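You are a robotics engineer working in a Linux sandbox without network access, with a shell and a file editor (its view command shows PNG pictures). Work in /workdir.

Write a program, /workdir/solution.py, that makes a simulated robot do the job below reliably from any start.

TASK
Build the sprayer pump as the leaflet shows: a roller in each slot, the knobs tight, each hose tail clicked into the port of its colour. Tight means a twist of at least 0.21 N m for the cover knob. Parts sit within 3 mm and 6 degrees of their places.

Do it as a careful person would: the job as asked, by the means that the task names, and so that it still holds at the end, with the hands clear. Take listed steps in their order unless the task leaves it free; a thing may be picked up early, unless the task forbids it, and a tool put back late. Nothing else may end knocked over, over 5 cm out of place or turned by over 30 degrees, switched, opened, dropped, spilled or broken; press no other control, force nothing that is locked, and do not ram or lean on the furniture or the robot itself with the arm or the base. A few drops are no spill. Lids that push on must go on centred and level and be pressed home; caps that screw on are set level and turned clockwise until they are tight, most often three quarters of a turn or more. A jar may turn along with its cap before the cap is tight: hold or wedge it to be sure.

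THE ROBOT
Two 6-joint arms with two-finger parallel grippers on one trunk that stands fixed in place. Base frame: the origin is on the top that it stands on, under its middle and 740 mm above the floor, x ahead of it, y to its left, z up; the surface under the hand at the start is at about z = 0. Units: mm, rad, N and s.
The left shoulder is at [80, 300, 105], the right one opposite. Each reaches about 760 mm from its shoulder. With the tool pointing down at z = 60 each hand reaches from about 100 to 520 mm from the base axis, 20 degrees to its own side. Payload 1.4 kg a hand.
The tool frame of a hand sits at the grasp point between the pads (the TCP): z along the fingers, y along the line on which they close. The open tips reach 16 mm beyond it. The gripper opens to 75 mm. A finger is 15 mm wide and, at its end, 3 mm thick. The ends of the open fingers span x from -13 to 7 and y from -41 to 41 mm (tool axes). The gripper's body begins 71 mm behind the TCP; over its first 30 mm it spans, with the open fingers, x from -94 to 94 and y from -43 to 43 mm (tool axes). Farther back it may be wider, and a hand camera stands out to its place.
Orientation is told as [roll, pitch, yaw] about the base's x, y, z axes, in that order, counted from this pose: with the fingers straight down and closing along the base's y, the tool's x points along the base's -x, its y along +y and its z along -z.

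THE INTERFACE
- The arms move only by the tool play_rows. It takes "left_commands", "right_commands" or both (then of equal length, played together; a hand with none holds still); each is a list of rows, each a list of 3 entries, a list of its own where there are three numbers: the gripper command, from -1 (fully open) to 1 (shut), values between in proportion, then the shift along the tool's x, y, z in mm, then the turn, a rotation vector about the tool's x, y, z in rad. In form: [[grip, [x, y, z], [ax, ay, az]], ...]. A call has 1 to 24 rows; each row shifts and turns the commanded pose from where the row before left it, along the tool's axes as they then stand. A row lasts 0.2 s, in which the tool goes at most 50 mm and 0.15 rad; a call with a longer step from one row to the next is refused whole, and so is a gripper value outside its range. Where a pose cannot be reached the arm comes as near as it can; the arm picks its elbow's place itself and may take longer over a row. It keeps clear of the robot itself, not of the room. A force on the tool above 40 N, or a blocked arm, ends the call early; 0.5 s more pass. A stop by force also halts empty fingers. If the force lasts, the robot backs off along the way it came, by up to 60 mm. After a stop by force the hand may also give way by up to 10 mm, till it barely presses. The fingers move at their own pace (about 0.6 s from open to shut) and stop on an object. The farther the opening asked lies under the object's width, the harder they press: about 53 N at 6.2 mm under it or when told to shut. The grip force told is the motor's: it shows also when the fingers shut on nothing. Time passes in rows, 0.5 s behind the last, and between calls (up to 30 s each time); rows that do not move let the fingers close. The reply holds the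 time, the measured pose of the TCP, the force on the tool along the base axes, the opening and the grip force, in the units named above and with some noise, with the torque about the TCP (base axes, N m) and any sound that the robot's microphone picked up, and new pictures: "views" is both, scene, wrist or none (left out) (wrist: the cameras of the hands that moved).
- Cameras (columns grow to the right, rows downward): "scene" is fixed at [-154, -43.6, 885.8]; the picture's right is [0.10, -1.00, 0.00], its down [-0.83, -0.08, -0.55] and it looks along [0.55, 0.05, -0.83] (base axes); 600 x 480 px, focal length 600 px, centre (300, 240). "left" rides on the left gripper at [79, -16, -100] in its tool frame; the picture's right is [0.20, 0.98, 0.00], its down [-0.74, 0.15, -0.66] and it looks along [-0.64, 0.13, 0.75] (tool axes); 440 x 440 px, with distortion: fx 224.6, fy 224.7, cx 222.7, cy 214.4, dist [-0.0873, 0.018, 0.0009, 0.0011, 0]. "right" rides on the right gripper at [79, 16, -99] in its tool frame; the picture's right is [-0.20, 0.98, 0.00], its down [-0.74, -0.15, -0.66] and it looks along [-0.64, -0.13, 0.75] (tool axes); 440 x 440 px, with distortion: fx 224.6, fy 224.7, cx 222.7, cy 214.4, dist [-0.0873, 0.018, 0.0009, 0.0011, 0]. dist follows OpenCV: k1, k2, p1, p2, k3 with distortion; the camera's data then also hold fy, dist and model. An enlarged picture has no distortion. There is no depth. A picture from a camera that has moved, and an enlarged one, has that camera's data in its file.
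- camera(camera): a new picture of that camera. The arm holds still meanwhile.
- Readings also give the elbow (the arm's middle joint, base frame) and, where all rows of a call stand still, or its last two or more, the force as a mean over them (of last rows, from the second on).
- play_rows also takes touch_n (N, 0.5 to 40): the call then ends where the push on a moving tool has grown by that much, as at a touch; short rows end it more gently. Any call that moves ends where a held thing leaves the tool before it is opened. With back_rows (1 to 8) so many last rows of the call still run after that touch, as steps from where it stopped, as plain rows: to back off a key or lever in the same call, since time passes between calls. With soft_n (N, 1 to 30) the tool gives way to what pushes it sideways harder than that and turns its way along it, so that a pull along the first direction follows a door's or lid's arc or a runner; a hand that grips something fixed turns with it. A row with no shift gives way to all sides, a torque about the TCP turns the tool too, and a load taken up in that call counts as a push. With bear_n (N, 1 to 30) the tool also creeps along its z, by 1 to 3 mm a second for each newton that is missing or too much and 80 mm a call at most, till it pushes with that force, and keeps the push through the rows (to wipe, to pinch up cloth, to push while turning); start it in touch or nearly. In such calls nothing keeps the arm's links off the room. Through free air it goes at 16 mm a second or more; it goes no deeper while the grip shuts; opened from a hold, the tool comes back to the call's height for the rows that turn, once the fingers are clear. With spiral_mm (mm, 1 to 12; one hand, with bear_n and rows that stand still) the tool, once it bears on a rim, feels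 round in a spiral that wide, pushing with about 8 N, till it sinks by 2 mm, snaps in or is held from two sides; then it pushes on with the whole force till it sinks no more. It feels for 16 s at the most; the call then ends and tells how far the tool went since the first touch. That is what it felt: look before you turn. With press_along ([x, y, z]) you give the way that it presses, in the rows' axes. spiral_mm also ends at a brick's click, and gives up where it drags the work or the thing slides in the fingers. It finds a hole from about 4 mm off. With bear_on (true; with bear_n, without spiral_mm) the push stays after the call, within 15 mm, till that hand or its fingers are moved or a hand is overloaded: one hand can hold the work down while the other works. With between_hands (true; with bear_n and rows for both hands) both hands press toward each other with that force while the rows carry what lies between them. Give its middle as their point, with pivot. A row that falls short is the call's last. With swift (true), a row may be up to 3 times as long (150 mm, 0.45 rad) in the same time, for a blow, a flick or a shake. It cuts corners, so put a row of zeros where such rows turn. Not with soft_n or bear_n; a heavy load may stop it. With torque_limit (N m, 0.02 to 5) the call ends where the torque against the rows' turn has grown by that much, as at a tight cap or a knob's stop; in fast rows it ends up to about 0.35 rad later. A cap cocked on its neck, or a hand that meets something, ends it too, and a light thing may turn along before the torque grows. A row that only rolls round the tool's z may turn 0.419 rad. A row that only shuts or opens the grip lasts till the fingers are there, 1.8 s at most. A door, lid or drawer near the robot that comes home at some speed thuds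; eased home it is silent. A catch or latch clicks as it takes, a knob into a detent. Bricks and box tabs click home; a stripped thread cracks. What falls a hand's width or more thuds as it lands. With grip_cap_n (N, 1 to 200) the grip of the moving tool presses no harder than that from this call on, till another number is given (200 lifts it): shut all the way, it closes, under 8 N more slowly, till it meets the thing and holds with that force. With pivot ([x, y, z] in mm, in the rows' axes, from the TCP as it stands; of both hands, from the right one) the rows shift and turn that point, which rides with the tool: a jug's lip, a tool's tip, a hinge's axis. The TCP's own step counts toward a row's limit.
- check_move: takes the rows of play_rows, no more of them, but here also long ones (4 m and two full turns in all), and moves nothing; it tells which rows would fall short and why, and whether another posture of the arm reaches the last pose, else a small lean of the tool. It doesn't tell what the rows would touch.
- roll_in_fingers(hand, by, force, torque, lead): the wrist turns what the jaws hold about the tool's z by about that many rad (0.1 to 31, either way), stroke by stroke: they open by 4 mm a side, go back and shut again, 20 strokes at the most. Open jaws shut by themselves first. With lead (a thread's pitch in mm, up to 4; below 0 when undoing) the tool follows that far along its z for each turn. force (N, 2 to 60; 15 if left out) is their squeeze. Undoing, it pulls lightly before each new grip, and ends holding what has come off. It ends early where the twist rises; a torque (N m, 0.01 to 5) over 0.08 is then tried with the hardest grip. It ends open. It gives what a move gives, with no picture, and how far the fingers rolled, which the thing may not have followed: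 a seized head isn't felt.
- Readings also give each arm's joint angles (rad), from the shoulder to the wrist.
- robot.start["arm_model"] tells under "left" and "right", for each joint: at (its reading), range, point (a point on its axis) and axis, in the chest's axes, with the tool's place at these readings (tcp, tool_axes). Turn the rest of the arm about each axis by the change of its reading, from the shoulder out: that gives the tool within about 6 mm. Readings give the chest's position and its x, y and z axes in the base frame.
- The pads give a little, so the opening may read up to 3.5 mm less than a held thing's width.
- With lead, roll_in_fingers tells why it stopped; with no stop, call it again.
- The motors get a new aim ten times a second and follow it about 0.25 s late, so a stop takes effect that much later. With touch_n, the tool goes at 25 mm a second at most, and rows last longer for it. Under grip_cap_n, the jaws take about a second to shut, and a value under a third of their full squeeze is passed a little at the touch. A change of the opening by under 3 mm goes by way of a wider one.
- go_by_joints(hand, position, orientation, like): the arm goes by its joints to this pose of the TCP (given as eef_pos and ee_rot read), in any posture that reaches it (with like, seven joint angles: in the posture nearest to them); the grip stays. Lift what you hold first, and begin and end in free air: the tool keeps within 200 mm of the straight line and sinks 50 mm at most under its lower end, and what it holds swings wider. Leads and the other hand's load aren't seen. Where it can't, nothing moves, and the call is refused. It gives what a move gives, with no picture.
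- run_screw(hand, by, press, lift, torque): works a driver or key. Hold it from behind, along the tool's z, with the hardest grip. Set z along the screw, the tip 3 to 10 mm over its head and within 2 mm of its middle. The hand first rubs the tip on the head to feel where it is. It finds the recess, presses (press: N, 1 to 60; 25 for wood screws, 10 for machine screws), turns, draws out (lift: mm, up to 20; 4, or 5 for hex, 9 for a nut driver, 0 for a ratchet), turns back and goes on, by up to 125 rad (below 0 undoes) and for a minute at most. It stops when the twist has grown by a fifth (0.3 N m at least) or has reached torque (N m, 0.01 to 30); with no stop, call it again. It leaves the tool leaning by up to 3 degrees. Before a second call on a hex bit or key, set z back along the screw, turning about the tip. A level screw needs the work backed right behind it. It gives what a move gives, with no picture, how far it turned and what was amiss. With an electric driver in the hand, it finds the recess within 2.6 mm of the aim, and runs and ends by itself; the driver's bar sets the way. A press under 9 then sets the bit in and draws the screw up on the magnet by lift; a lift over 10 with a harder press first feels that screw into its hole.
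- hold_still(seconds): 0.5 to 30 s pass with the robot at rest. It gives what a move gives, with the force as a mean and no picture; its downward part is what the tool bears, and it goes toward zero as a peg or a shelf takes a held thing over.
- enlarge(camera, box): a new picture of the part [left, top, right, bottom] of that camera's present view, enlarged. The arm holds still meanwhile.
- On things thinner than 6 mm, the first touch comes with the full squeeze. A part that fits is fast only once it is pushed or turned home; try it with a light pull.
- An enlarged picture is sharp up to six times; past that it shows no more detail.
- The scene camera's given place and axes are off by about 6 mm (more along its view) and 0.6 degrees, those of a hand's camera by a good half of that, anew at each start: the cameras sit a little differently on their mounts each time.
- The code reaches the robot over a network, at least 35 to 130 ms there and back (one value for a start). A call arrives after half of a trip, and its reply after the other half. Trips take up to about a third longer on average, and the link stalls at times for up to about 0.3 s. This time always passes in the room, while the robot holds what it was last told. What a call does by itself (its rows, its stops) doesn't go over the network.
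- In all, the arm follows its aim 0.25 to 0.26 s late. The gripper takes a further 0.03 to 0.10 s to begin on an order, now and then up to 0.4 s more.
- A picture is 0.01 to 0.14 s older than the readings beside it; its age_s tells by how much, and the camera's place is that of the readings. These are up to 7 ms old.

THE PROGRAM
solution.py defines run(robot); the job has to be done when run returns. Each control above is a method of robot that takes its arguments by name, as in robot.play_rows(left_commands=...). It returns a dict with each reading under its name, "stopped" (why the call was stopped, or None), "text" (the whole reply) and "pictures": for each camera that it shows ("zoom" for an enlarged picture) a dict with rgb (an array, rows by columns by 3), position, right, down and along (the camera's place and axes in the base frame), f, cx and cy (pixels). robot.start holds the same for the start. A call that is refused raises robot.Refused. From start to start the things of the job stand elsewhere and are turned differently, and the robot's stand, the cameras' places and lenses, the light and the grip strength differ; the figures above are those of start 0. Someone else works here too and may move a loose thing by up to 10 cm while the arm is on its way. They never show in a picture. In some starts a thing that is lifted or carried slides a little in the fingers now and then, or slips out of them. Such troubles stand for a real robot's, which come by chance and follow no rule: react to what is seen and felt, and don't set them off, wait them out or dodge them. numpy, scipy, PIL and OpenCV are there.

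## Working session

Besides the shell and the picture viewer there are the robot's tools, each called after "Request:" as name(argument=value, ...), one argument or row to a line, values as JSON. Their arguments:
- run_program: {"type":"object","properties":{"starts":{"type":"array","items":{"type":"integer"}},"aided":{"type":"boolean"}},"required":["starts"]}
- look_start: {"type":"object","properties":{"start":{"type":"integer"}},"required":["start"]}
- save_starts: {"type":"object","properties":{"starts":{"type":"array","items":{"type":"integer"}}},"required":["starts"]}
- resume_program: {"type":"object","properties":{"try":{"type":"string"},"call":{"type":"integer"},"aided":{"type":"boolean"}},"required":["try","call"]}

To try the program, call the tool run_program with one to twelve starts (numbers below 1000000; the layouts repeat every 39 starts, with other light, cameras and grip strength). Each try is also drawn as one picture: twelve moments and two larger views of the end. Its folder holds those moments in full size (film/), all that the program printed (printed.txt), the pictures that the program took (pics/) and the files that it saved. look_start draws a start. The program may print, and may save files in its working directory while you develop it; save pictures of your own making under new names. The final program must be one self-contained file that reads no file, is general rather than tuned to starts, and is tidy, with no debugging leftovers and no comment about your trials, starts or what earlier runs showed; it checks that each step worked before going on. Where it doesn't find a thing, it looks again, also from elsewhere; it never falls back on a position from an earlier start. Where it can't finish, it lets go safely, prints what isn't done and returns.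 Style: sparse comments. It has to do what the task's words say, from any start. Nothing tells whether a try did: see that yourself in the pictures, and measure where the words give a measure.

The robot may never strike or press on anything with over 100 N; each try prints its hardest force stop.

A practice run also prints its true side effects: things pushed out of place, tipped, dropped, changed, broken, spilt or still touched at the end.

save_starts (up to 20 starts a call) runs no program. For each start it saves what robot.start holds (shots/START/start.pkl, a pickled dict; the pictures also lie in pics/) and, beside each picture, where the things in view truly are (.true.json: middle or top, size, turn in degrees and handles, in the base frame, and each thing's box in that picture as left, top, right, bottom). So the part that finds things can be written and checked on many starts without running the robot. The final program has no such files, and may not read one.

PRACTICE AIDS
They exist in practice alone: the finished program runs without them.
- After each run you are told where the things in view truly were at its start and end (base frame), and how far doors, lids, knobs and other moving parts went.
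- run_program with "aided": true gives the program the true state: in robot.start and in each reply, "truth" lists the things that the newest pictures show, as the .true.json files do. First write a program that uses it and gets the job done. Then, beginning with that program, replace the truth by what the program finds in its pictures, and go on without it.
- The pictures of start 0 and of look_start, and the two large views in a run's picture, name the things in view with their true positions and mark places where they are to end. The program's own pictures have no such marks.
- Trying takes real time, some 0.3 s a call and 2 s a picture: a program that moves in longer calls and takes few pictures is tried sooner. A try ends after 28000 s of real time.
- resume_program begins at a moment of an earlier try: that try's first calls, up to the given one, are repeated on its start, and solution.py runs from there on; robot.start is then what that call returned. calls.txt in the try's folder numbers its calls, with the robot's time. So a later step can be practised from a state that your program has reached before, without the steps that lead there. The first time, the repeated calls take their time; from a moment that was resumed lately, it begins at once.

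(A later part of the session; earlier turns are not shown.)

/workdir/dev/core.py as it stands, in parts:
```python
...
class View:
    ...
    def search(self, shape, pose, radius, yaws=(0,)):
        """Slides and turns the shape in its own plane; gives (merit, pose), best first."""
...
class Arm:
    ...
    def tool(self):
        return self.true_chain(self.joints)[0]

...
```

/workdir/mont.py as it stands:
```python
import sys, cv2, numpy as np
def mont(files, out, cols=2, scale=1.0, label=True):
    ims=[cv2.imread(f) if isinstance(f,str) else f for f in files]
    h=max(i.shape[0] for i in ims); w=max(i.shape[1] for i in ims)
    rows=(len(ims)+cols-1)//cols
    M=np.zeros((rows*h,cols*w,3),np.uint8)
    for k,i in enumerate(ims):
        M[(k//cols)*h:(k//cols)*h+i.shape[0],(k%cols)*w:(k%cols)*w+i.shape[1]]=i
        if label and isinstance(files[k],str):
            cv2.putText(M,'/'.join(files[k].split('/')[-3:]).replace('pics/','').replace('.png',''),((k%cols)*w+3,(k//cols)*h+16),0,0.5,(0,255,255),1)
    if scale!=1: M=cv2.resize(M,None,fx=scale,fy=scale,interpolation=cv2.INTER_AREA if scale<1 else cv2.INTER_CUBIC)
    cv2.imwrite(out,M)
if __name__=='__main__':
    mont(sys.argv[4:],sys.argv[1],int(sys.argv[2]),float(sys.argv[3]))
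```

```bash
cd /workdir && sed -n '/STEP rotor/,/RECOVER/p' runs/025_start5/dbg.txt | cut -c1-175 | head -50; grep -h "ERR rotor" runs/025_start*/dbg.txt | head -60 | awk '{printf "%s %s %s | ", $4,$6,$8} END {print ""}'
```

```text
STEP rotor call 49 t 92 19:19:18
PLAN rotor (-185.72 61.91 106.00 yaw 0.1 lean 0.00 0.00) -> (0.00 -5.00 116.50 yaw 0.0 lean 0.00 0.00) tilt 0.42 swing -0.19 0.17 room 19.0 cpu 6.1
  50  105.6 n19 tip  -186.5  61.3 146.7 lag  -0.0  -1.9  -0.0 |  -0.6  -0.1   0.3 F   3.4  -5.3  -0.9 Tz 0.09 s0 -1.0 w 38.2 0.1  
  fit v25 rotor (-185.42 60.33 108.05 yaw 0.1 lean 0.25 -0.24) d [1.29 -1.57 2.05 | 0.24 0.25 0.00] share 0.98 n 158
  52  107.2 n3  tip  -189.0  64.3 118.1 lag  -3.2   3.3   1.7 |   0.8   0.6   0.3 F   5.2  -8.7  -4.7 Tz 0.08 s0 -1.0 w 38.2 0.1  
  53  108.1 n1  tip  -187.3  61.7 114.5 lag  -1.6   1.0  -1.8 |  -0.0   0.2   0.2 F   1.3  -2.0  -2.4 Tz 0.04 s0 0.2 w 38.2 0.1  
  54  108.9 n1  tip  -186.2  59.8 114.4 lag  -0.6  -0.9  -1.8 |  -0.3  -0.0   0.2 F  -6.4  10.3   4.5 Tz 0.01 s0 1.0 w 38.2 0.0  
  55  109.7 n1  tip  -185.1  59.7 116.4 lag   0.5  -1.0   0.2 |  -0.3   0.0   0.1 F   0.9  -3.3  -4.5 Tz -0.01 s0 1.0 w 38.2 0.1  
  fit v26 rotor (-185.20 60.87 108.63 yaw -0.0 lean 0.24 -0.29) d [0.22 -0.42 0.57 | 0.29 0.24 -0.13] share 0.95 n 154
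  fit v26 rotor (-185.21 60.88 108.62 yaw -0.0 lean 0.23 -0.29) d [0.25 -0.39 0.57 | 0.28 0.25 5.59] share 0.96 n 155
  57  111.4 n4  tip  -181.4  55.6  80.9 lag   3.7  -5.0   2.4 |  -0.9  -0.4   0.1 F   0.2  -0.2   2.7 Tz 0.08 s0 1.0 w 38.2 0.1  
  58  112.2 n1  tip  -183.2  58.6  79.2 lag   2.0  -2.1   0.7 |  -0.6  -0.1  -0.1 F   6.2 -10.4  -3.8 Tz 0.07 s0 0.2 w 38.2 0.1  
  59  113.2 n1  tip  -185.0  61.8  79.3 lag   0.3   0.9   0.6 |  -0.1   0.1   0.0 F   5.4  -9.1  -3.3 Tz 0.03 s0 -0.2 w 38.2 0.0  
  fit v27 rotor (-185.66 60.37 108.53 yaw 0.1 lean 0.20 -0.22) d [0.48 -0.51 -0.09 | 0.22 0.20 0.10] share 0.96 n 153
  61  114.9 n3  tip  -185.0  61.4  77.3 lag   0.2   0.5  -1.3 |  -0.0   0.2  -0.2 F  -5.3   7.6   4.9 Tz 0.01 s0 -0.2 w 15.7 56.5  
  62  116.1 n3  foot -188.1  68.0  36.8 lag  -1.9   5.9   0.1 |   1.3   0.5  -0.1 F   5.8 -11.3  -2.5 Tz 0.05 s0 -0.2 w 15.2 57.3  
  fit v28 rotor (-186.96 66.25 129.79 yaw -0.9 lean 0.64 -0.99) d [0.07 0.60 0.99 | -0.46 -0.01 -0.64] share 0.35 n 44
  fit v28 rotor (-190.88 67.72 129.91 yaw 0.8 lean 7.27 -16.39) d [1.64 2.40 -2.16 | -1.41 2.38 -0.29] share 0.38 n 45
  fit v28 rotor (-185.81 58.40 127.55 yaw 0.3 lean -2.26 0.04) d [-3.59 1.49 -1.04 | -1.49 -2.90 0.64] share 0.38 n 52
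  fit v28 rotor (-195.13 69.51 125.18 yaw 0.7 lean -1.43 7.45) d [-0.65 2.01 -2.25 | -0.60 0.09 0.86] share 0.21 n 31
  hold (tool frame) top [-10.93   0.64 -11.18] foot [26.42  0.5  72.9 ] vs plan [-0.33 -1.23 -0.73 | 0.13 -0.06 0.08]
  RET pick None
  64  120.4 n16 foot   0.6 -16.6  76.3 lag   0.2  -8.5  -2.0 |  -2.4  -0.3  -0.5 F  -1.7   5.0   4.8 Tz -0.04 s0 1.0 w 15.2 56.9  
  65  121.2 n1  foot   1.0  -7.4  77.1 lag   0.7  -1.5  -1.3 |  -0.6  -0.2  -0.1 F  -1.1   2.9  -1.7 Tz -0.08 s0 1.0 w 15.2 56.9  
  66  122.0 n1  foot   0.7  -6.2  77.2 lag   0.7  -0.6  -1.3 |  -0.4  -0.0   0.1 F  -0.7  -1.1  -5.2 Tz -0.03 s0 -0.6 w 15.2 57.3  
  67  123.1 n2  foot  -1.1   6.2  73.5 lag  -0.8   8.6   4.7 |   1.9   0.2   0.1 F  -0.3   6.1   5.3 Tz 0.00 s0 0.2 w 15.0 56.9  
  fit v29 rotor (-1.04 1.54 166.14 yaw -2.7 lean -0.49 -1.12) d [-0.25 -1.57 0.80 | -0.80 -0.68 -2.76] share 0.37 n 47
  fit v29 rotor (-1.83 4.26 168.02 yaw 3.5 lean 6.22 -17.24) d [1.49 1.13 -0.22 | -0.93 1.68 2.25] share 0.37 n 39
  fit v29 rotor (-7.60 12.54 166.26 yaw 0.5 lean 3.33 -12.09) d [0.33 -0.03 -2.09 | 1.96 0.94 -0.01] share 0.26 n 28
  fit v29 rotor (10.34 1.64 166.75 yaw 1.3 lean -3.34 14.43) d [1.26 -2.07 1.06 | 0.08 0.89 0.88] share 0.32 n 49
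  hold (tool frame) top [-10.93   0.64 -11.18] foot [26.42  0.5  72.9 ] vs plan [-0.33 -1.23 -0.73 | 0.13 -0.06 0.08]
  fit v30 pump (-1.18 -0.11 -0.14 yaw 0.2 lean 0.08 0.04) d [-1.18 -0.11 -0.14 | -0.04 0.08 0.16] share 0.71 n 146
  ERR rotor ahead 15.52 aside -2.34 z 20.69
  RET fetch 
  70  124.4 n1  foot  -1.2   7.8  73.3 lag   0.2   6.7   5.9 |   3.1   0.2   0.0 F   0.8   3.1   3.2 Tz -0.01 s0 -0.6 w 14.8 56.3  
  71  125.3 n1  foot  -1.3   7.9  73.2 lag   0.3   5.7   7.7 |   3.9   0.3  -0.0 F   1.2   6.4   6.1 Tz -0.01 s0 -0.6 w 14.8 56.9  
  72  126.2 n1  foot  -1.0   8.1  73.7 lag   0.6   5.2   9.4 |   4.5   0.4   0.0 F   1.8   7.8   6.0 Tz -0.08 s0 -1.0 w 14.8 57.0  
  73  127.0 n1  foot  -1.1   8.2  73.7 lag   0.4   5.0  10.6 |   4.7   0.3  -0.1 F   0.3   6.6   7.2 Tz -0.03 s0 -1.0 w 14.8 57.0  
  RET lower 49.30126402219008
  74  128.7 n5  foot   0.2 -12.6  87.6 lag   1.4 -10.6   1.9 |   0.9   0.0   0.1 F   0.8  -8.6 -11.0 Tz -0.06 s0 -1.0 w 14.8 56.9  
  75  129.5 n1  foot  -0.7 -15.0  85.9 lag   0.4 -12.4   3.2 |   0.4  -0.1   0.4 F   1.0   2.2   1.6 Tz -0.01 s0 -1.0 w 14.8 57.3  
  fit v31 rotor (-0.35 -16.11 177.83 yaw -0.2 lean 0.19 0.37) d [0.27 -0.54 -0.04 | -0.73 0.17 -0.77] share 0.34 n 44
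  fit v31 rotor (-2.00 -8.38 182.51 yaw 1.7 lean 4.36 -14.48) d [-0.75 1.84 -0.05 | -2.28 -0.17 0.58] share 0.32 n 33
  fit v31 rotor (-5.86 -10.57 178.56 yaw -1.5 lean -0.26 -1.17) d [0.66 -0.78 0.66 | 0.81 -0.28 -2.02] share 0.38 n 49
  fit v31 rotor (0.85 -20.26 178.17 yaw -0.3 lean -5.06 18.06) d [-0.45 2.09 -0.18 | -2.19 -0.61 -1.77] share 0.31 n 42
  hold (tool frame) top [-10.93   0.64 -11.18] foot [26.42  0.5  72.9 ] vs plan [-0.33 -1.23 -0.73 | 0.13 -0.06 0.08]
  fit v32 pump (-1.11 1.14 0.50 yaw 0.1 lean 0.11 -0.12) d [0.07 1.25 0.64 | 0.16 0.03 -0.06] share 0.75 n 144
  ERR rotor ahead 13.17 aside -1.56 z 20.35
  78  130.8 n1  foot  -0.8  -8.9  82.5 lag   0.1  -7.5   2.3 |   0.3  -0.1   0.3 F  -0.3   4.4  -1.3 Tz -0.06 s0 1.0 w 14.8 57.2  
  79  131.7 n1  foot  -1.2  -7.7  78.7 lag  -0.2  -5.8   1.1 |   0.0  -0.1   0.5 F  -0.5  -8.2  -8.7 Tz -0.01 s0 1.0 w 14.8 57.4  
-0.81 0.48 1.24 | 0.20 0.35 1.43 | 0.45 -0.54 1.82 | 0.50 -0.20 1.18 | -0.27 0.03 0.88 | 0.88 0.04 0.56 | 0.85 -0.03 1.44 | 0.17 -0.32 1.58 | 21.16 -2.12 22.20 | 7.27 0.16 28.93 | 11.44 0.82 27.76 | 14.63 -0.37 27.59 | 11.08 -0.61 29.29 | 9.86 -2.16 29.63 | 13.99 -3.44 28.70 | 16.39 -3.73 28.48 | 14.71 -2.58 28.36 | 9.00 -2.10 29.27 | 7.36 -2.38 29.88 | -0.43 -0.22 0.88 | 0.50 -0.86 1.37 | 0.22 -0.05 0.91 | 0.25 0.24 0.98 | 15.52 -2.34 20.69 | 13.17 -1.56 20.35 | 13.76 -2.81 20.67 | 18.00 -3.14 19.10 | 17.49 -2.58 19.36 | 18.92 -2.99 19.71 | 15.93 -2.32 20.10 | 18.69 -2.11 19.66 | 17.36 -2.35 19.26 | 14.86 -2.08 20.57 | 13.72 -2.55 20.35 | 0.59 -0.82 1.52 | 0.28 -0.48 1.06 | -0.16 -0.43 0.85 | 0.58 0.16 1.50 | 0.50 -0.12 0.87 | 0.74 -0.39 1.59 | -0.34 0.25 0.83 | -0.28 -0.07 0.89 | 
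```

```bash
cd /workdir && python3 mont.py /tmp/a.png 4 1 runs/025_start2/v/{027,028,029,030}.jpg runs/025_start5/v/{027,028,029,030}.jpg; cat runs/025_start2/printed.txt | head; ls runs/025_start2 runs/025_start2/film; grep -A22 "RECOVER" runs/025_start2/dbg.txt | cut -c1-260; tail -12 runs/025_start2/dbg.txt | cut -c1-400
```

```text
rotor: it would not go in
Stopped: it slipped out of the fingers
Not done: rotor, roller 1, roller 2, roller 3, roller 4, roller 5, roller 6, cover, bearing, knob 1, knob 2, knob 3, green hose tail, red hose tail
runs/025_start2:
calls.txt
dbg.txt
film
film.png
pics
printed.txt
rec_213.jpg
solution.py
v

runs/025_start2/film:
00_0s.png
01_21s.png
02_35s.png
03_56s.png
04_84s.png
05_104s.png
06_127s.png
07_140s.png
08_165s.png
09_193s.png
10_215s.png
11_237s.png
RECOVER
   T rotor [  2.1 -28.1 105. ] yaw -4.0 tilt 3 [57.0, 154.0]
   T roller [-265.2  -35.1   30. ] yaw 0.0 tilt 0 [14.0, 45.0]
   T roller [-215.   -35.9   30. ] yaw 0.0 tilt 0 [14.0, 45.0]
   T roller [-164.8  -35.1   30. ] yaw 0.0 tilt 0 [14.0, 45.0]
   T roller [-265.2  -87.5   30. ] yaw 0.0 tilt 0 [14.0, 45.0]
   T roller [-215.7  -87.5   30. ] yaw 0.0 tilt 0 [14.0, 45.0]
   T roller [-164.8  -87.5   30. ] yaw 0.0 tilt 0 [14.0, 45.0]
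   T pump cover [205.1  57.5  39. ] yaw 0.0 tilt 0 [26.0, 51.0]
   T bearing [ -60.1 -110.1   24. ] yaw 0.0 tilt 0 [14.0, 34.0]
   T cover knob [149.9 -81.1  26. ] yaw 0.0 tilt 0 [14.0, 38.0]
   T cover knob [211.4 -80.4  26. ] yaw 0.0 tilt 0 [14.0, 38.0]
   T cover knob [273.7 -80.4  26. ] yaw 0.0 tilt 0 [14.0, 38.0]
   T green hose tail [   9.9 -110.8   43. ] yaw 0.0 tilt 0 [14.0, 72.0]
   T red hose tail [  70.  -110.1   43. ] yaw 0.0 tilt 0 [14.0, 72.0]
   T lid [369.8 300.  173. ] yaw 0.0 tilt 0 [147.0, 199.0]
   T pump body [ 0.  8. 49.] yaw 0.0 tilt 0 [14.0, 84.0]
 214  232.0 n5  foot   3.8 -37.5  98.5 lag   1.6 -15.6  -2.2 |  -0.9  -0.0  -0.1 F  -0.0   3.1  -5.6 Tz -0.02 s0 0.2 w 15.5 59.5  
 216  237.1 n10 foot -119.0 -158.5 125.9 lag   3.5   1.5   0.4 |   0.2  -0.2   0.2 F  -2.0   4.2   2.4 Tz -0.08 s0 -1.0 w 0.0 45.7  
   T roller [-164.8  -87.5   30. ] yaw 0.0 tilt 0 [14.0, 45.0]
   T pump cover [205.1  57.5  39. ] yaw 0.0 tilt 0 [26.0, 51.0]
   T bearing [ -60.1 -110.1   24. ] yaw 0.0 tilt 0 [14.0, 34.0]
   T cover knob [149.9 -81.1  26. ] yaw 0.0 tilt 0 [14.0, 38.0]
   T cover knob [211.4 -80.4  26. ] yaw 0.0 tilt 0 [14.0, 38.0]
   T cover knob [273.7 -80.4  26. ] yaw 0.0 tilt 0 [14.0, 38.0]
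   T green hose tail [   9.9 -110.8   43. ] yaw 0.0 tilt 0 [14.0, 72.0]
   T red hose tail [  70.  -110.1   43. ] yaw 0.0 tilt 0 [14.0, 72.0]
   T lid [369.8 300.  173. ] yaw 0.0 tilt 0 [147.0, 199.0]
   T pump body [ 0.  8. 49.] yaw 0.0 tilt 0 [14.0, 84.0]
 214  232.0 n5  foot   3.8 -37.5  98.5 lag   1.6 -15.6  -2.2 |  -0.9  -0.0  -0.1 F  -0.0   3.1  -5.6 Tz -0.02 s0 0.2 w 15.5 59.5  
 216  237.1 n10 foot -119.0 -158.5 125.9 lag   3.5   1.5   0.4 |   0.2  -0.2   0.2 F  -2.0   4.2   2.4 Tz -0.08 s0 -1.0 w 0.0 45.7  
```

View /tmp/a.png

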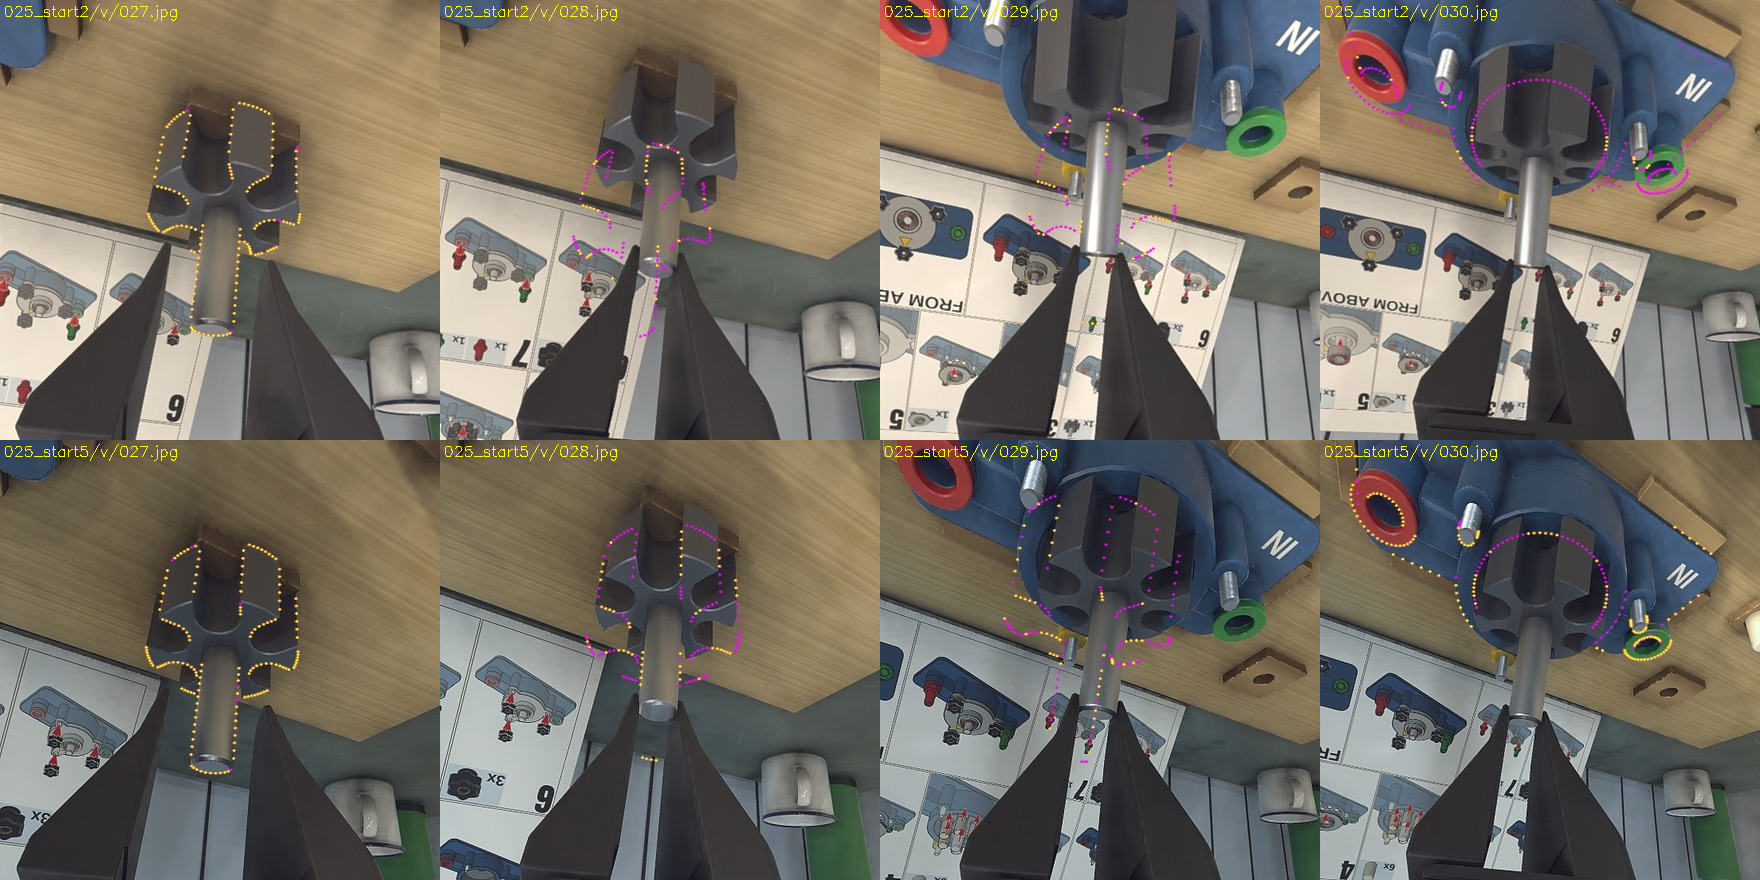

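```bash
cd /workdir && for s in 0 8 9; do echo "== $s"; grep -B7 -A14 "^RECOVER" runs/025_start$s/dbg.txt | grep -v "T roller\|T lid\|T spray\|T rotor\|T pump\|tail" | cut -c1-170; grep SURVEY runs/025_start$s/dbg.txt | tail -n +2| cut -c1-300; done; python3 - <<'E'
import re,glob
for s in range(12):
    step=None
    for l in open(f'/workdir/runs/025_start{s}/dbg.txt'):
        if l.startswith('STEP'): step=l[5:].split(' call')[0]; prev=None
        m=re.search(r'hold \(tool.*vs plan \[(.*) \| (.*)\]',l)
        if m:
            a=[float(x) for x in (m[1]+' '+m[2]).split()]
            if max(map(abs,a[:3]))>3 or max(map(abs,a[3:5]))>4: print(s,step,a)
E
```

```text
== 0
  SEATT cover knob est seat (-46.87 -28.19 99.41 yaw -168.7 lean 0.67 -0.65) true [-47.4 -28.1  88. ] 110.0 0 [76.0, 100.0]
  RET fit_knob None
STEP knob 3 call 749 t 1017 19:49:00
PLAN knob (275.23 -77.79 38.00 yaw 59.8 lean 0.00 0.00) -> (47.63 -27.50 100.30 yaw -172.5 lean 0.00 0.00) tilt 0.06 angle 3.14 cpu 0.4
 751 1027.3 n41 tip  273.0 -70.5  79.0 lag  -2.0   7.2   1.0 |   0.3   0.7   2.0 F   0.5   1.4   2.6 Tz 0.03 s0 1.0 w 52.5 0.1  
FAIL pick Failure('it is no longer where it was')
FAIL fit_knob Failure('it is no longer where it was')
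RECOVER
   T bearing [-0.7 -5.4 86. ] yaw -13.0 tilt 0 [76.0, 96.0]
   T cover knob [ 0.  54.7 88. ] yaw 62.0 tilt 0 [76.0, 100.0]
   T cover knob [-47.4 -28.1  88. ] yaw 110.0 tilt 0 [76.0, 100.0]
   T cover knob [ 196.6 -105.1   26. ] yaw 0.0 tilt 0 [14.0, 38.0]
   T ear defenders [530.3 239.9  41. ] yaw -20.0 tilt 0 [0.0, 82.0]
SURVEY [('green hose tail', [10.0, -109.0]), ('red hose tail', [71.0, -108.0]), ('knob', [197.0, -104.0])] missing []
== 8
 462  522.1 n1  tip  151.5 -78.6  27.2 lag   1.1   0.1  -2.0 |   0.1   0.1  -0.6 F   3.8   5.3   0.2 Tz -0.03 s0 -1.0 w 53.2 0.0  
 463  522.8 n1  tip  150.1 -80.5  28.8 lag  -0.3  -1.9  -0.3 |   0.4  -0.1  -0.6 F   4.1   4.9   0.0 Tz -0.04 s0 -1.0 w 53.2 0.1  
 464  523.6 n1  tip  150.0 -79.6  28.8 lag  -0.4  -1.0  -0.3 |   0.5  -0.1  -0.5 F   0.7  -3.0  -1.4 Tz -0.04 s0 -1.0 w 53.2 0.0  
  fit v102 knob (149.58 -78.71 38.46 yaw 1.0 lean -0.10 -1.30) d [-0.36 -0.80 0.32 | 1.30 -0.11 0.45] share 0.59 n 60
  fit v102 knob (149.60 -78.61 38.39 yaw 1.2 lean -0.14 -1.33) d [-0.37 -0.26 0.25 | 1.32 -0.23 -5.06] share 0.61 n 62
FAIL pick Failure('it is no longer where it was')
FAIL fit_knob Failure('it is no longer where it was')
RECOVER
   T bearing [ 0.7 -5.4 86. ] yaw -12.0 tilt 0 [76.0, 96.0]
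   T cover knob [149.9 -79.7  26. ] yaw 0.0 tilt 0 [14.0, 38.0]
   T cover knob [211.4 -80.4  26. ] yaw 0.0 tilt 0 [14.0, 38.0]
   T cover knob [273.7 -80.4  26. ] yaw 0.0 tilt 0 [14.0, 38.0]
--
  fit v107 knob (150.46 -79.05 38.17 yaw 60.4 lean -0.13 -0.99) d [-0.65 0.05 0.58 | 0.34 -0.94 -5.49] share 0.71 n 73
 480  548.9 n2  tip  150.1 -81.1  30.2 lag  -0.3  -1.9   1.0 |  -0.1   0.1   0.0 F  -0.1  -0.3   2.6 Tz 0.09 s0 1.0 w 53.1 0.0  
 481  549.7 n1  tip  151.3 -79.5  29.3 lag   0.9  -0.5   0.0 |   0.1   0.0   0.0 F  -1.7  -1.3   2.7 Tz 0.05 s0 1.0 w 53.1 0.1  
  fit v108 knob (150.53 -78.95 38.40 yaw 60.9 lean 0.14 -1.32) d [-0.51 -0.39 0.17 | 0.77 -1.08 0.61] share 0.56 n 58
  fit v108 knob (150.56 -78.86 38.32 yaw 61.0 lean 0.01 -1.23) d [-0.08 -0.16 0.08 | 0.55 -1.10 -4.95] share 0.59 n 60
FAIL pick Failure('it is no longer where it was')
FAIL fit_knob Failure('it is no longer where it was')
RECOVER
   T bearing [ 0.7 -5.4 86. ] yaw -12.0 tilt 0 [76.0, 96.0]
   T cover knob [149.9 -79.7  26. ] yaw 0.0 tilt 0 [14.0, 38.0]
   T cover knob [211.4 -80.4  26. ] yaw 0.0 tilt 0 [14.0, 38.0]
   T cover knob [273.7 -80.4  26. ] yaw 0.0 tilt 0 [14.0, 38.0]
--
  fit v113 knob (150.53 -79.00 37.67 yaw 0.6 lean 0.04 -0.78) d [0.07 0.32 -0.34 | 0.78 -0.01 -5.21] share 0.69 n 70
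 497  573.2 n2  tip  149.8 -80.0  29.7 lag  -0.7  -1.0   1.0 |  -0.0   0.1  -0.1 F  -1.9  -1.5   2.4 Tz 0.09 s0 1.0 w 53.3 0.0  
 498  574.0 n1  tip  150.5 -78.2  28.8 lag  -0.0   0.8   0.1 |   0.3   0.0  -0.1 F  -0.4  -0.3   1.6 Tz 0.07 s0 1.0 w 53.3 0.0  
  fit v114 knob (150.28 -79.39 38.16 yaw 0.7 lean 0.08 -1.14) d [-0.25 -0.77 0.47 | 1.14 0.07 0.28] share 0.59 n 60
  fit v114 knob (150.27 -79.42 38.19 yaw 1.2 lean 0.25 -1.11) d [-0.29 -0.38 0.50 | 1.12 0.18 -5.02] share 0.61 n 62
FAIL pick Failure('it is no longer where it was')
FAIL fit_knob Failure('it is no longer where it was')
RECOVER
   T bearing [ 0.7 -5.4 86. ] yaw -12.0 tilt 0 [76.0, 96.0]
   T cover knob [149.9 -79.7  26. ] yaw 0.0 tilt 0 [14.0, 38.0]
   T cover knob [211.4 -80.4  26. ] yaw 0.0 tilt 0 [14.0, 38.0]
   T cover knob [273.7 -80.4  26. ] yaw 0.0 tilt 0 [14.0, 38.0]
SURVEY [('green hose tail', [10.0, -109.0]), ('red hose tail', [70.0, -109.0]), ('knob', [275.0, -78.0]), ('knob', [212.0, -79.0]), ('knob', [150.0, -79.0])] missing []
SURVEY [('green hose tail', [10.0, -109.0]), ('red hose tail', [70.0, -109.0]), ('knob', [275.0, -78.0]), ('knob', [212.0, -79.0]), ('knob', [150.0, -79.0])] missing []
SURVEY [('green hose tail', [10.0, -109.0]), ('red hose tail', [70.0, -109.0]), ('knob', [275.0, -78.0]), ('knob', [212.0, -79.0]), ('knob', [150.0, -79.0])] missing []
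== 9
  SEAT cover [ 0.42 -0.03 -0.14]
STEP bearing call 441 t 502 19:30:55
PLAN bearing (-60.62 -109.34 34.00 yaw -3.5 lean 0.00 0.00) -> (0.00 -5.00 96.20 yaw -15.0 lean 0.00 0.00) tilt 0.18 swing 0.01 0.04 room -3.2 cpu 4.4
 442  510.6 n16 tip  -56.0 -115.0  72.4 lag   4.5  -5.5  -1.6 |  -0.6  -0.5  -0.6 F  -3.0   5.3   1.0 Tz -0.04 s0 -1.0 w 54.6 0.0  
FAIL pick Failure('it is no longer where it was')
FAIL fetch Failure('it is no longer where it was')
RECOVER
   T bearing [-116.7  -84.6   24. ] yaw 1.0 tilt 0 [14.0, 34.0]
   T cover knob [149.9 -79.7  26. ] yaw 0.0 tilt 0 [14.0, 38.0]
   T cover knob [211.4 -80.4  26. ] yaw 0.0 tilt 0 [14.0, 38.0]
   T cover knob [273.7 -80.4  26. ] yaw 0.0 tilt 0 [14.0, 38.0]
SURVEY [('green hose tail', [9.0, -109.0]), ('red hose tail', [70.0, -108.0]), ('knob', [275.0, -78.0]), ('knob', [213.0, -78.0]), ('knob', [150.0, -78.0]), ('bearing', [-118.0, -83.0])] missing []
1 roller 4 [1.72, -1.98, -3.52, -0.21, -1.02, 0.41]
1 roller 4 [1.66, -1.97, -3.66, -0.09, -0.99, 0.43]
8 knob 3 [-2.17, -2.53, -3.65, -0.08, 0.14, 0.22]
8 knob 3 [-2.2, -2.41, -3.84, -0.13, -0.14, 0.03]
```

```bash
cd /workdir && python3 mont.py /tmp/a.png 4 1 runs/025_start8/v/{100,101,102,103}.jpg runs/025_start8/v/{021,022,023,024}.jpg; grep -h "PLAN roller" runs/025_start{0,1,3}/dbg.txt | cut -c1-160; grep -h "cal 1[0-2]" runs/025_start*/dbg.txt | awk 'NR%4==0' | cut -c1-260
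```

```text
PLAN roller (-165.68 -86.43 45.00 yaw -0.0 lean 0.00 0.00) -> (-11.85 -25.52 65.60 yaw 82.5 lean 0.00 0.00) tilt 0.00 swing -0.05 1.84 room -8.6 cpu 2.9
PLAN roller (-215.61 -86.72 45.00 yaw -0.5 lean 0.00 0.00) -> (11.69 -25.38 65.60 yaw -142.5 lean 0.00 0.00) tilt 0.00 swing -0.03 -1.89 room -8.6 cpu 3.6
PLAN roller (-165.55 -34.45 45.00 yaw -1.2 lean 0.00 0.00) -> (-23.99 -4.83 65.60 yaw 52.5 lean 0.00 0.00) tilt 0.00 swing -0.00 1.29 room -8.6 cpu 3.2
PLAN roller (-266.38 -86.43 45.00 yaw -4.0 lean 0.00 0.00) -> (23.53 -4.74 65.60 yaw -105.0 lean 0.00 0.00) tilt 0.06 swing -0.05 -1.07 room -8.9 cpu 3.9
PLAN roller (-215.68 -34.59 45.00 yaw -1.1 lean 0.00 0.00) -> (-12.28 15.33 65.60 yaw -30.0 lean 0.00 0.00) tilt 0.12 swing 0.03 0.02 room -9.3 cpu 2.3
PLAN roller (-266.27 -34.30 45.00 yaw -0.4 lean 0.00 0.00) -> (11.45 15.47 65.60 yaw -67.5 lean 0.00 0.00) tilt 0.24 swing -0.04 -0.58 room -9.9 cpu 2.8
PLAN roller (-167.64 -86.64 45.00 yaw -2.5 lean 0.00 0.00) -> (11.85 -25.52 65.60 yaw -150.0 lean 0.00 0.00) tilt 0.00 swing 0.01 -2.06 room -8.6 cpu 3.2
PLAN roller (-217.74 -86.97 45.00 yaw -0.4 lean 0.00 0.00) -> (23.73 -4.58 65.60 yaw -112.5 lean 0.00 0.00) tilt 0.00 swing -0.58 -1.90 room -8.6 cpu 3.8
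PLAN roller (-167.27 -34.90 45.00 yaw -0.9 lean 0.00 0.00) -> (-12.32 -25.00 65.60 yaw 90.0 lean 0.00 0.00) tilt 0.06 swing -0.03 1.93 room -8.9 cpu 3.6
PLAN roller (-268.90 -86.27 45.00 yaw -2.4 lean 0.00 0.00) -> (12.32 15.81 65.60 yaw -67.5 lean 0.00 0.00) tilt 0.18 swing -0.04 -0.48 room -9.6 cpu 2.8
PLAN roller (-217.43 -34.96 45.00 yaw -0.2 lean 0.00 0.00) -> (-23.73 -4.32 65.60 yaw 30.0 lean 0.00 0.00) tilt 0.12 swing 0.02 0.99 room -9.3 cpu 2.8
PLAN roller (-166.73 -86.01 45.00 yaw -2.7 lean 0.00 0.00) -> (-11.85 -25.52 65.60 yaw 75.0 lean 0.00 0.00) tilt 0.00 swing 0.02 1.81 room -8.6 cpu 3.6
PLAN roller (-217.00 -86.08 45.00 yaw -2.8 lean 0.00 0.00) -> (11.90 -25.21 65.60 yaw 172.5 lean 0.00 0.00) tilt 0.00 swing 0.57 -2.05 room -8.6 cpu 3.5
PLAN roller (-166.50 -33.81 45.00 yaw -4.1 lean 0.00 0.00) -> (-23.39 -4.48 65.60 yaw 45.0 lean 0.00 0.00) tilt 0.18 swing 0.06 1.27 room -9.6 cpu 2.8
PLAN roller (-266.83 -86.36 45.00 yaw -1.8 lean 0.00 0.00) -> (23.85 -4.92 65.60 yaw 112.5 lean 0.00 0.00) tilt 0.00 swing 1.55 -2.02 room -8.6 cpu 2.6
PLAN roller (-216.93 -33.69 45.00 yaw -4.2 lean 0.00 0.00) -> (-11.53 16.04 65.60 yaw -15.0 lean 0.00 0.00) tilt 0.18 swing -0.03 0.26 room -9.6 cpu 2.8
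  cal 12 rms [0.36 0.35 0.22 0.14 0.11 0.07] off [-0.23  0.94 -0.55  0.26 -1.19  0.14] back [0.13 0.04 0.02 0.07 0.08 0.09] flange [1.03 0.01 -1.36 | 0.03 0.02 -0.00] pump in base (364.06 43.86 -0.38 yaw -134.9 lean 0.95 0.07)
  cal 12 rms [0.51 0.19 0.24 0.1  0.12 0.09] off [ 0.32  1.14 -0.28 -3.8  -0.59 -5.82] back [0.12 0.03 0.01 0.01 0.09 0.06] flange [1.10 0.15 -0.13 | -0.04 0.07 0.04] pump in base (376.81 46.81 -6.73 yaw -135.7 lean 0.59 -0.25)
  cal 12 rms [0.27 0.21 0.15 0.17 0.12 0.09] off [-1.14  1.03 -0.15  2.49 -1.11 -1.23] back [ 0.13  0.03 -0.01  0.02  0.1   0.05] flange [0.38 -0.07 -0.64 | -0.08 -0.12 0.02] pump in base (355.04 50.16 -0.74 yaw -134.5 lean 1.37 -0.13)
  cal 12 rms [0.37 0.14 0.16 0.09 0.08 0.08] off [ 0.52  0.67 -0.05  0.17  2.    1.66] back [0.12 0.03 0.02 0.05 0.09 0.03] flange [-0.12 0.00 -0.47 | -0.03 0.13 -0.02] pump in base (363.67 47.04 -1.89 yaw -135.0 lean 0.83 -0.08)
  cal 12 rms [0.29 0.42 0.15 0.12 0.08 0.08] off [-0.86  1.01  0.13  0.74 -3.16  0.27] back [ 0.1   0.05 -0.    0.05  0.08  0.08] flange [0.51 -0.03 -1.30 | -0.12 -0.02 -0.00] pump in base (358.65 41.41 -1.20 yaw -134.9 lean 0.99 0.25)
  cal 12 rms [0.32 0.25 0.23 0.12 0.09 0.06] off [ 0.9   1.17 -0.6  -3.17  1.03 -2.69] back [ 0.11  0.02 -0.01  0.03  0.08  0.05] flange [0.53 0.02 -0.63 | -0.07 0.16 0.03] pump in base (376.13 44.33 -2.92 yaw -135.3 lean 1.18 0.29)
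  cal 12 rms [0.32 0.32 0.28 0.15 0.07 0.07] off [-0.96  0.79 -0.2   2.72  0.21 -1.49] back [ 0.13  0.01 -0.02  0.05  0.1   0.08] flange [0.74 0.33 -1.39 | -0.22 -0.01 -0.01] pump in base (357.08 53.20 1.41 yaw -134.0 lean 0.81 0.00)
  cal 12 rms [0.26 0.23 0.17 0.08 0.07 0.08] off [ 0.1   0.77 -0.01 -0.92 -0.4  -0.7 ] back [ 0.11  0.03 -0.01  0.04  0.06  0.05] flange [0.54 0.24 0.20 | -0.16 0.06 -0.01] pump in base (364.75 44.56 -3.06 yaw -135.2 lean 1.26 0.21)
  cal 12 rms [0.42 0.23 0.25 0.12 0.11 0.09] off [-0.67  1.    0.06  3.71  1.53  1.88] back [0.1  0.05 0.   0.04 0.04 0.05] flange [0.10 0.03 -0.94 | -0.12 -0.24 -0.02] pump in base (352.29 52.35 -1.20 yaw -134.0 lean 1.22 -0.36)
  cal 12 rms [0.21 0.13 0.16 0.08 0.09 0.06] off [0.27 0.35 0.28 0.43 0.24 3.37] back [0.12 0.03 0.02 0.03 0.07 0.04] flange [0.75 0.12 -0.38 | -0.04 0.15 -0.04] pump in base (358.85 43.83 -0.54 yaw -135.3 lean 0.94 -0.03)
  cal 12 rms [0.22 0.22 0.22 0.09 0.11 0.07] off [-0.49  0.72  0.41  0.8  -0.02 -0.45] back [ 0.13  0.02 -0.    0.05  0.08  0.06] flange [0.61 -0.18 -0.75 | -0.02 0.24 0.02] pump in base (359.13 48.94 -2.39 yaw -134.5 lean 1.33 0.01)
  cal 12 rms [0.52 0.24 0.21 0.13 0.12 0.09] off [-0.    1.35  0.49 -1.51 -0.85 -0.65] back [ 0.11  0.04  0.01 -0.    0.07  0.07] flange [0.34 0.10 -0.75 | -0.02 0.02 -0.00] pump in base (364.95 43.00 -7.20 yaw -135.2 lean 1.51 0.16)
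```

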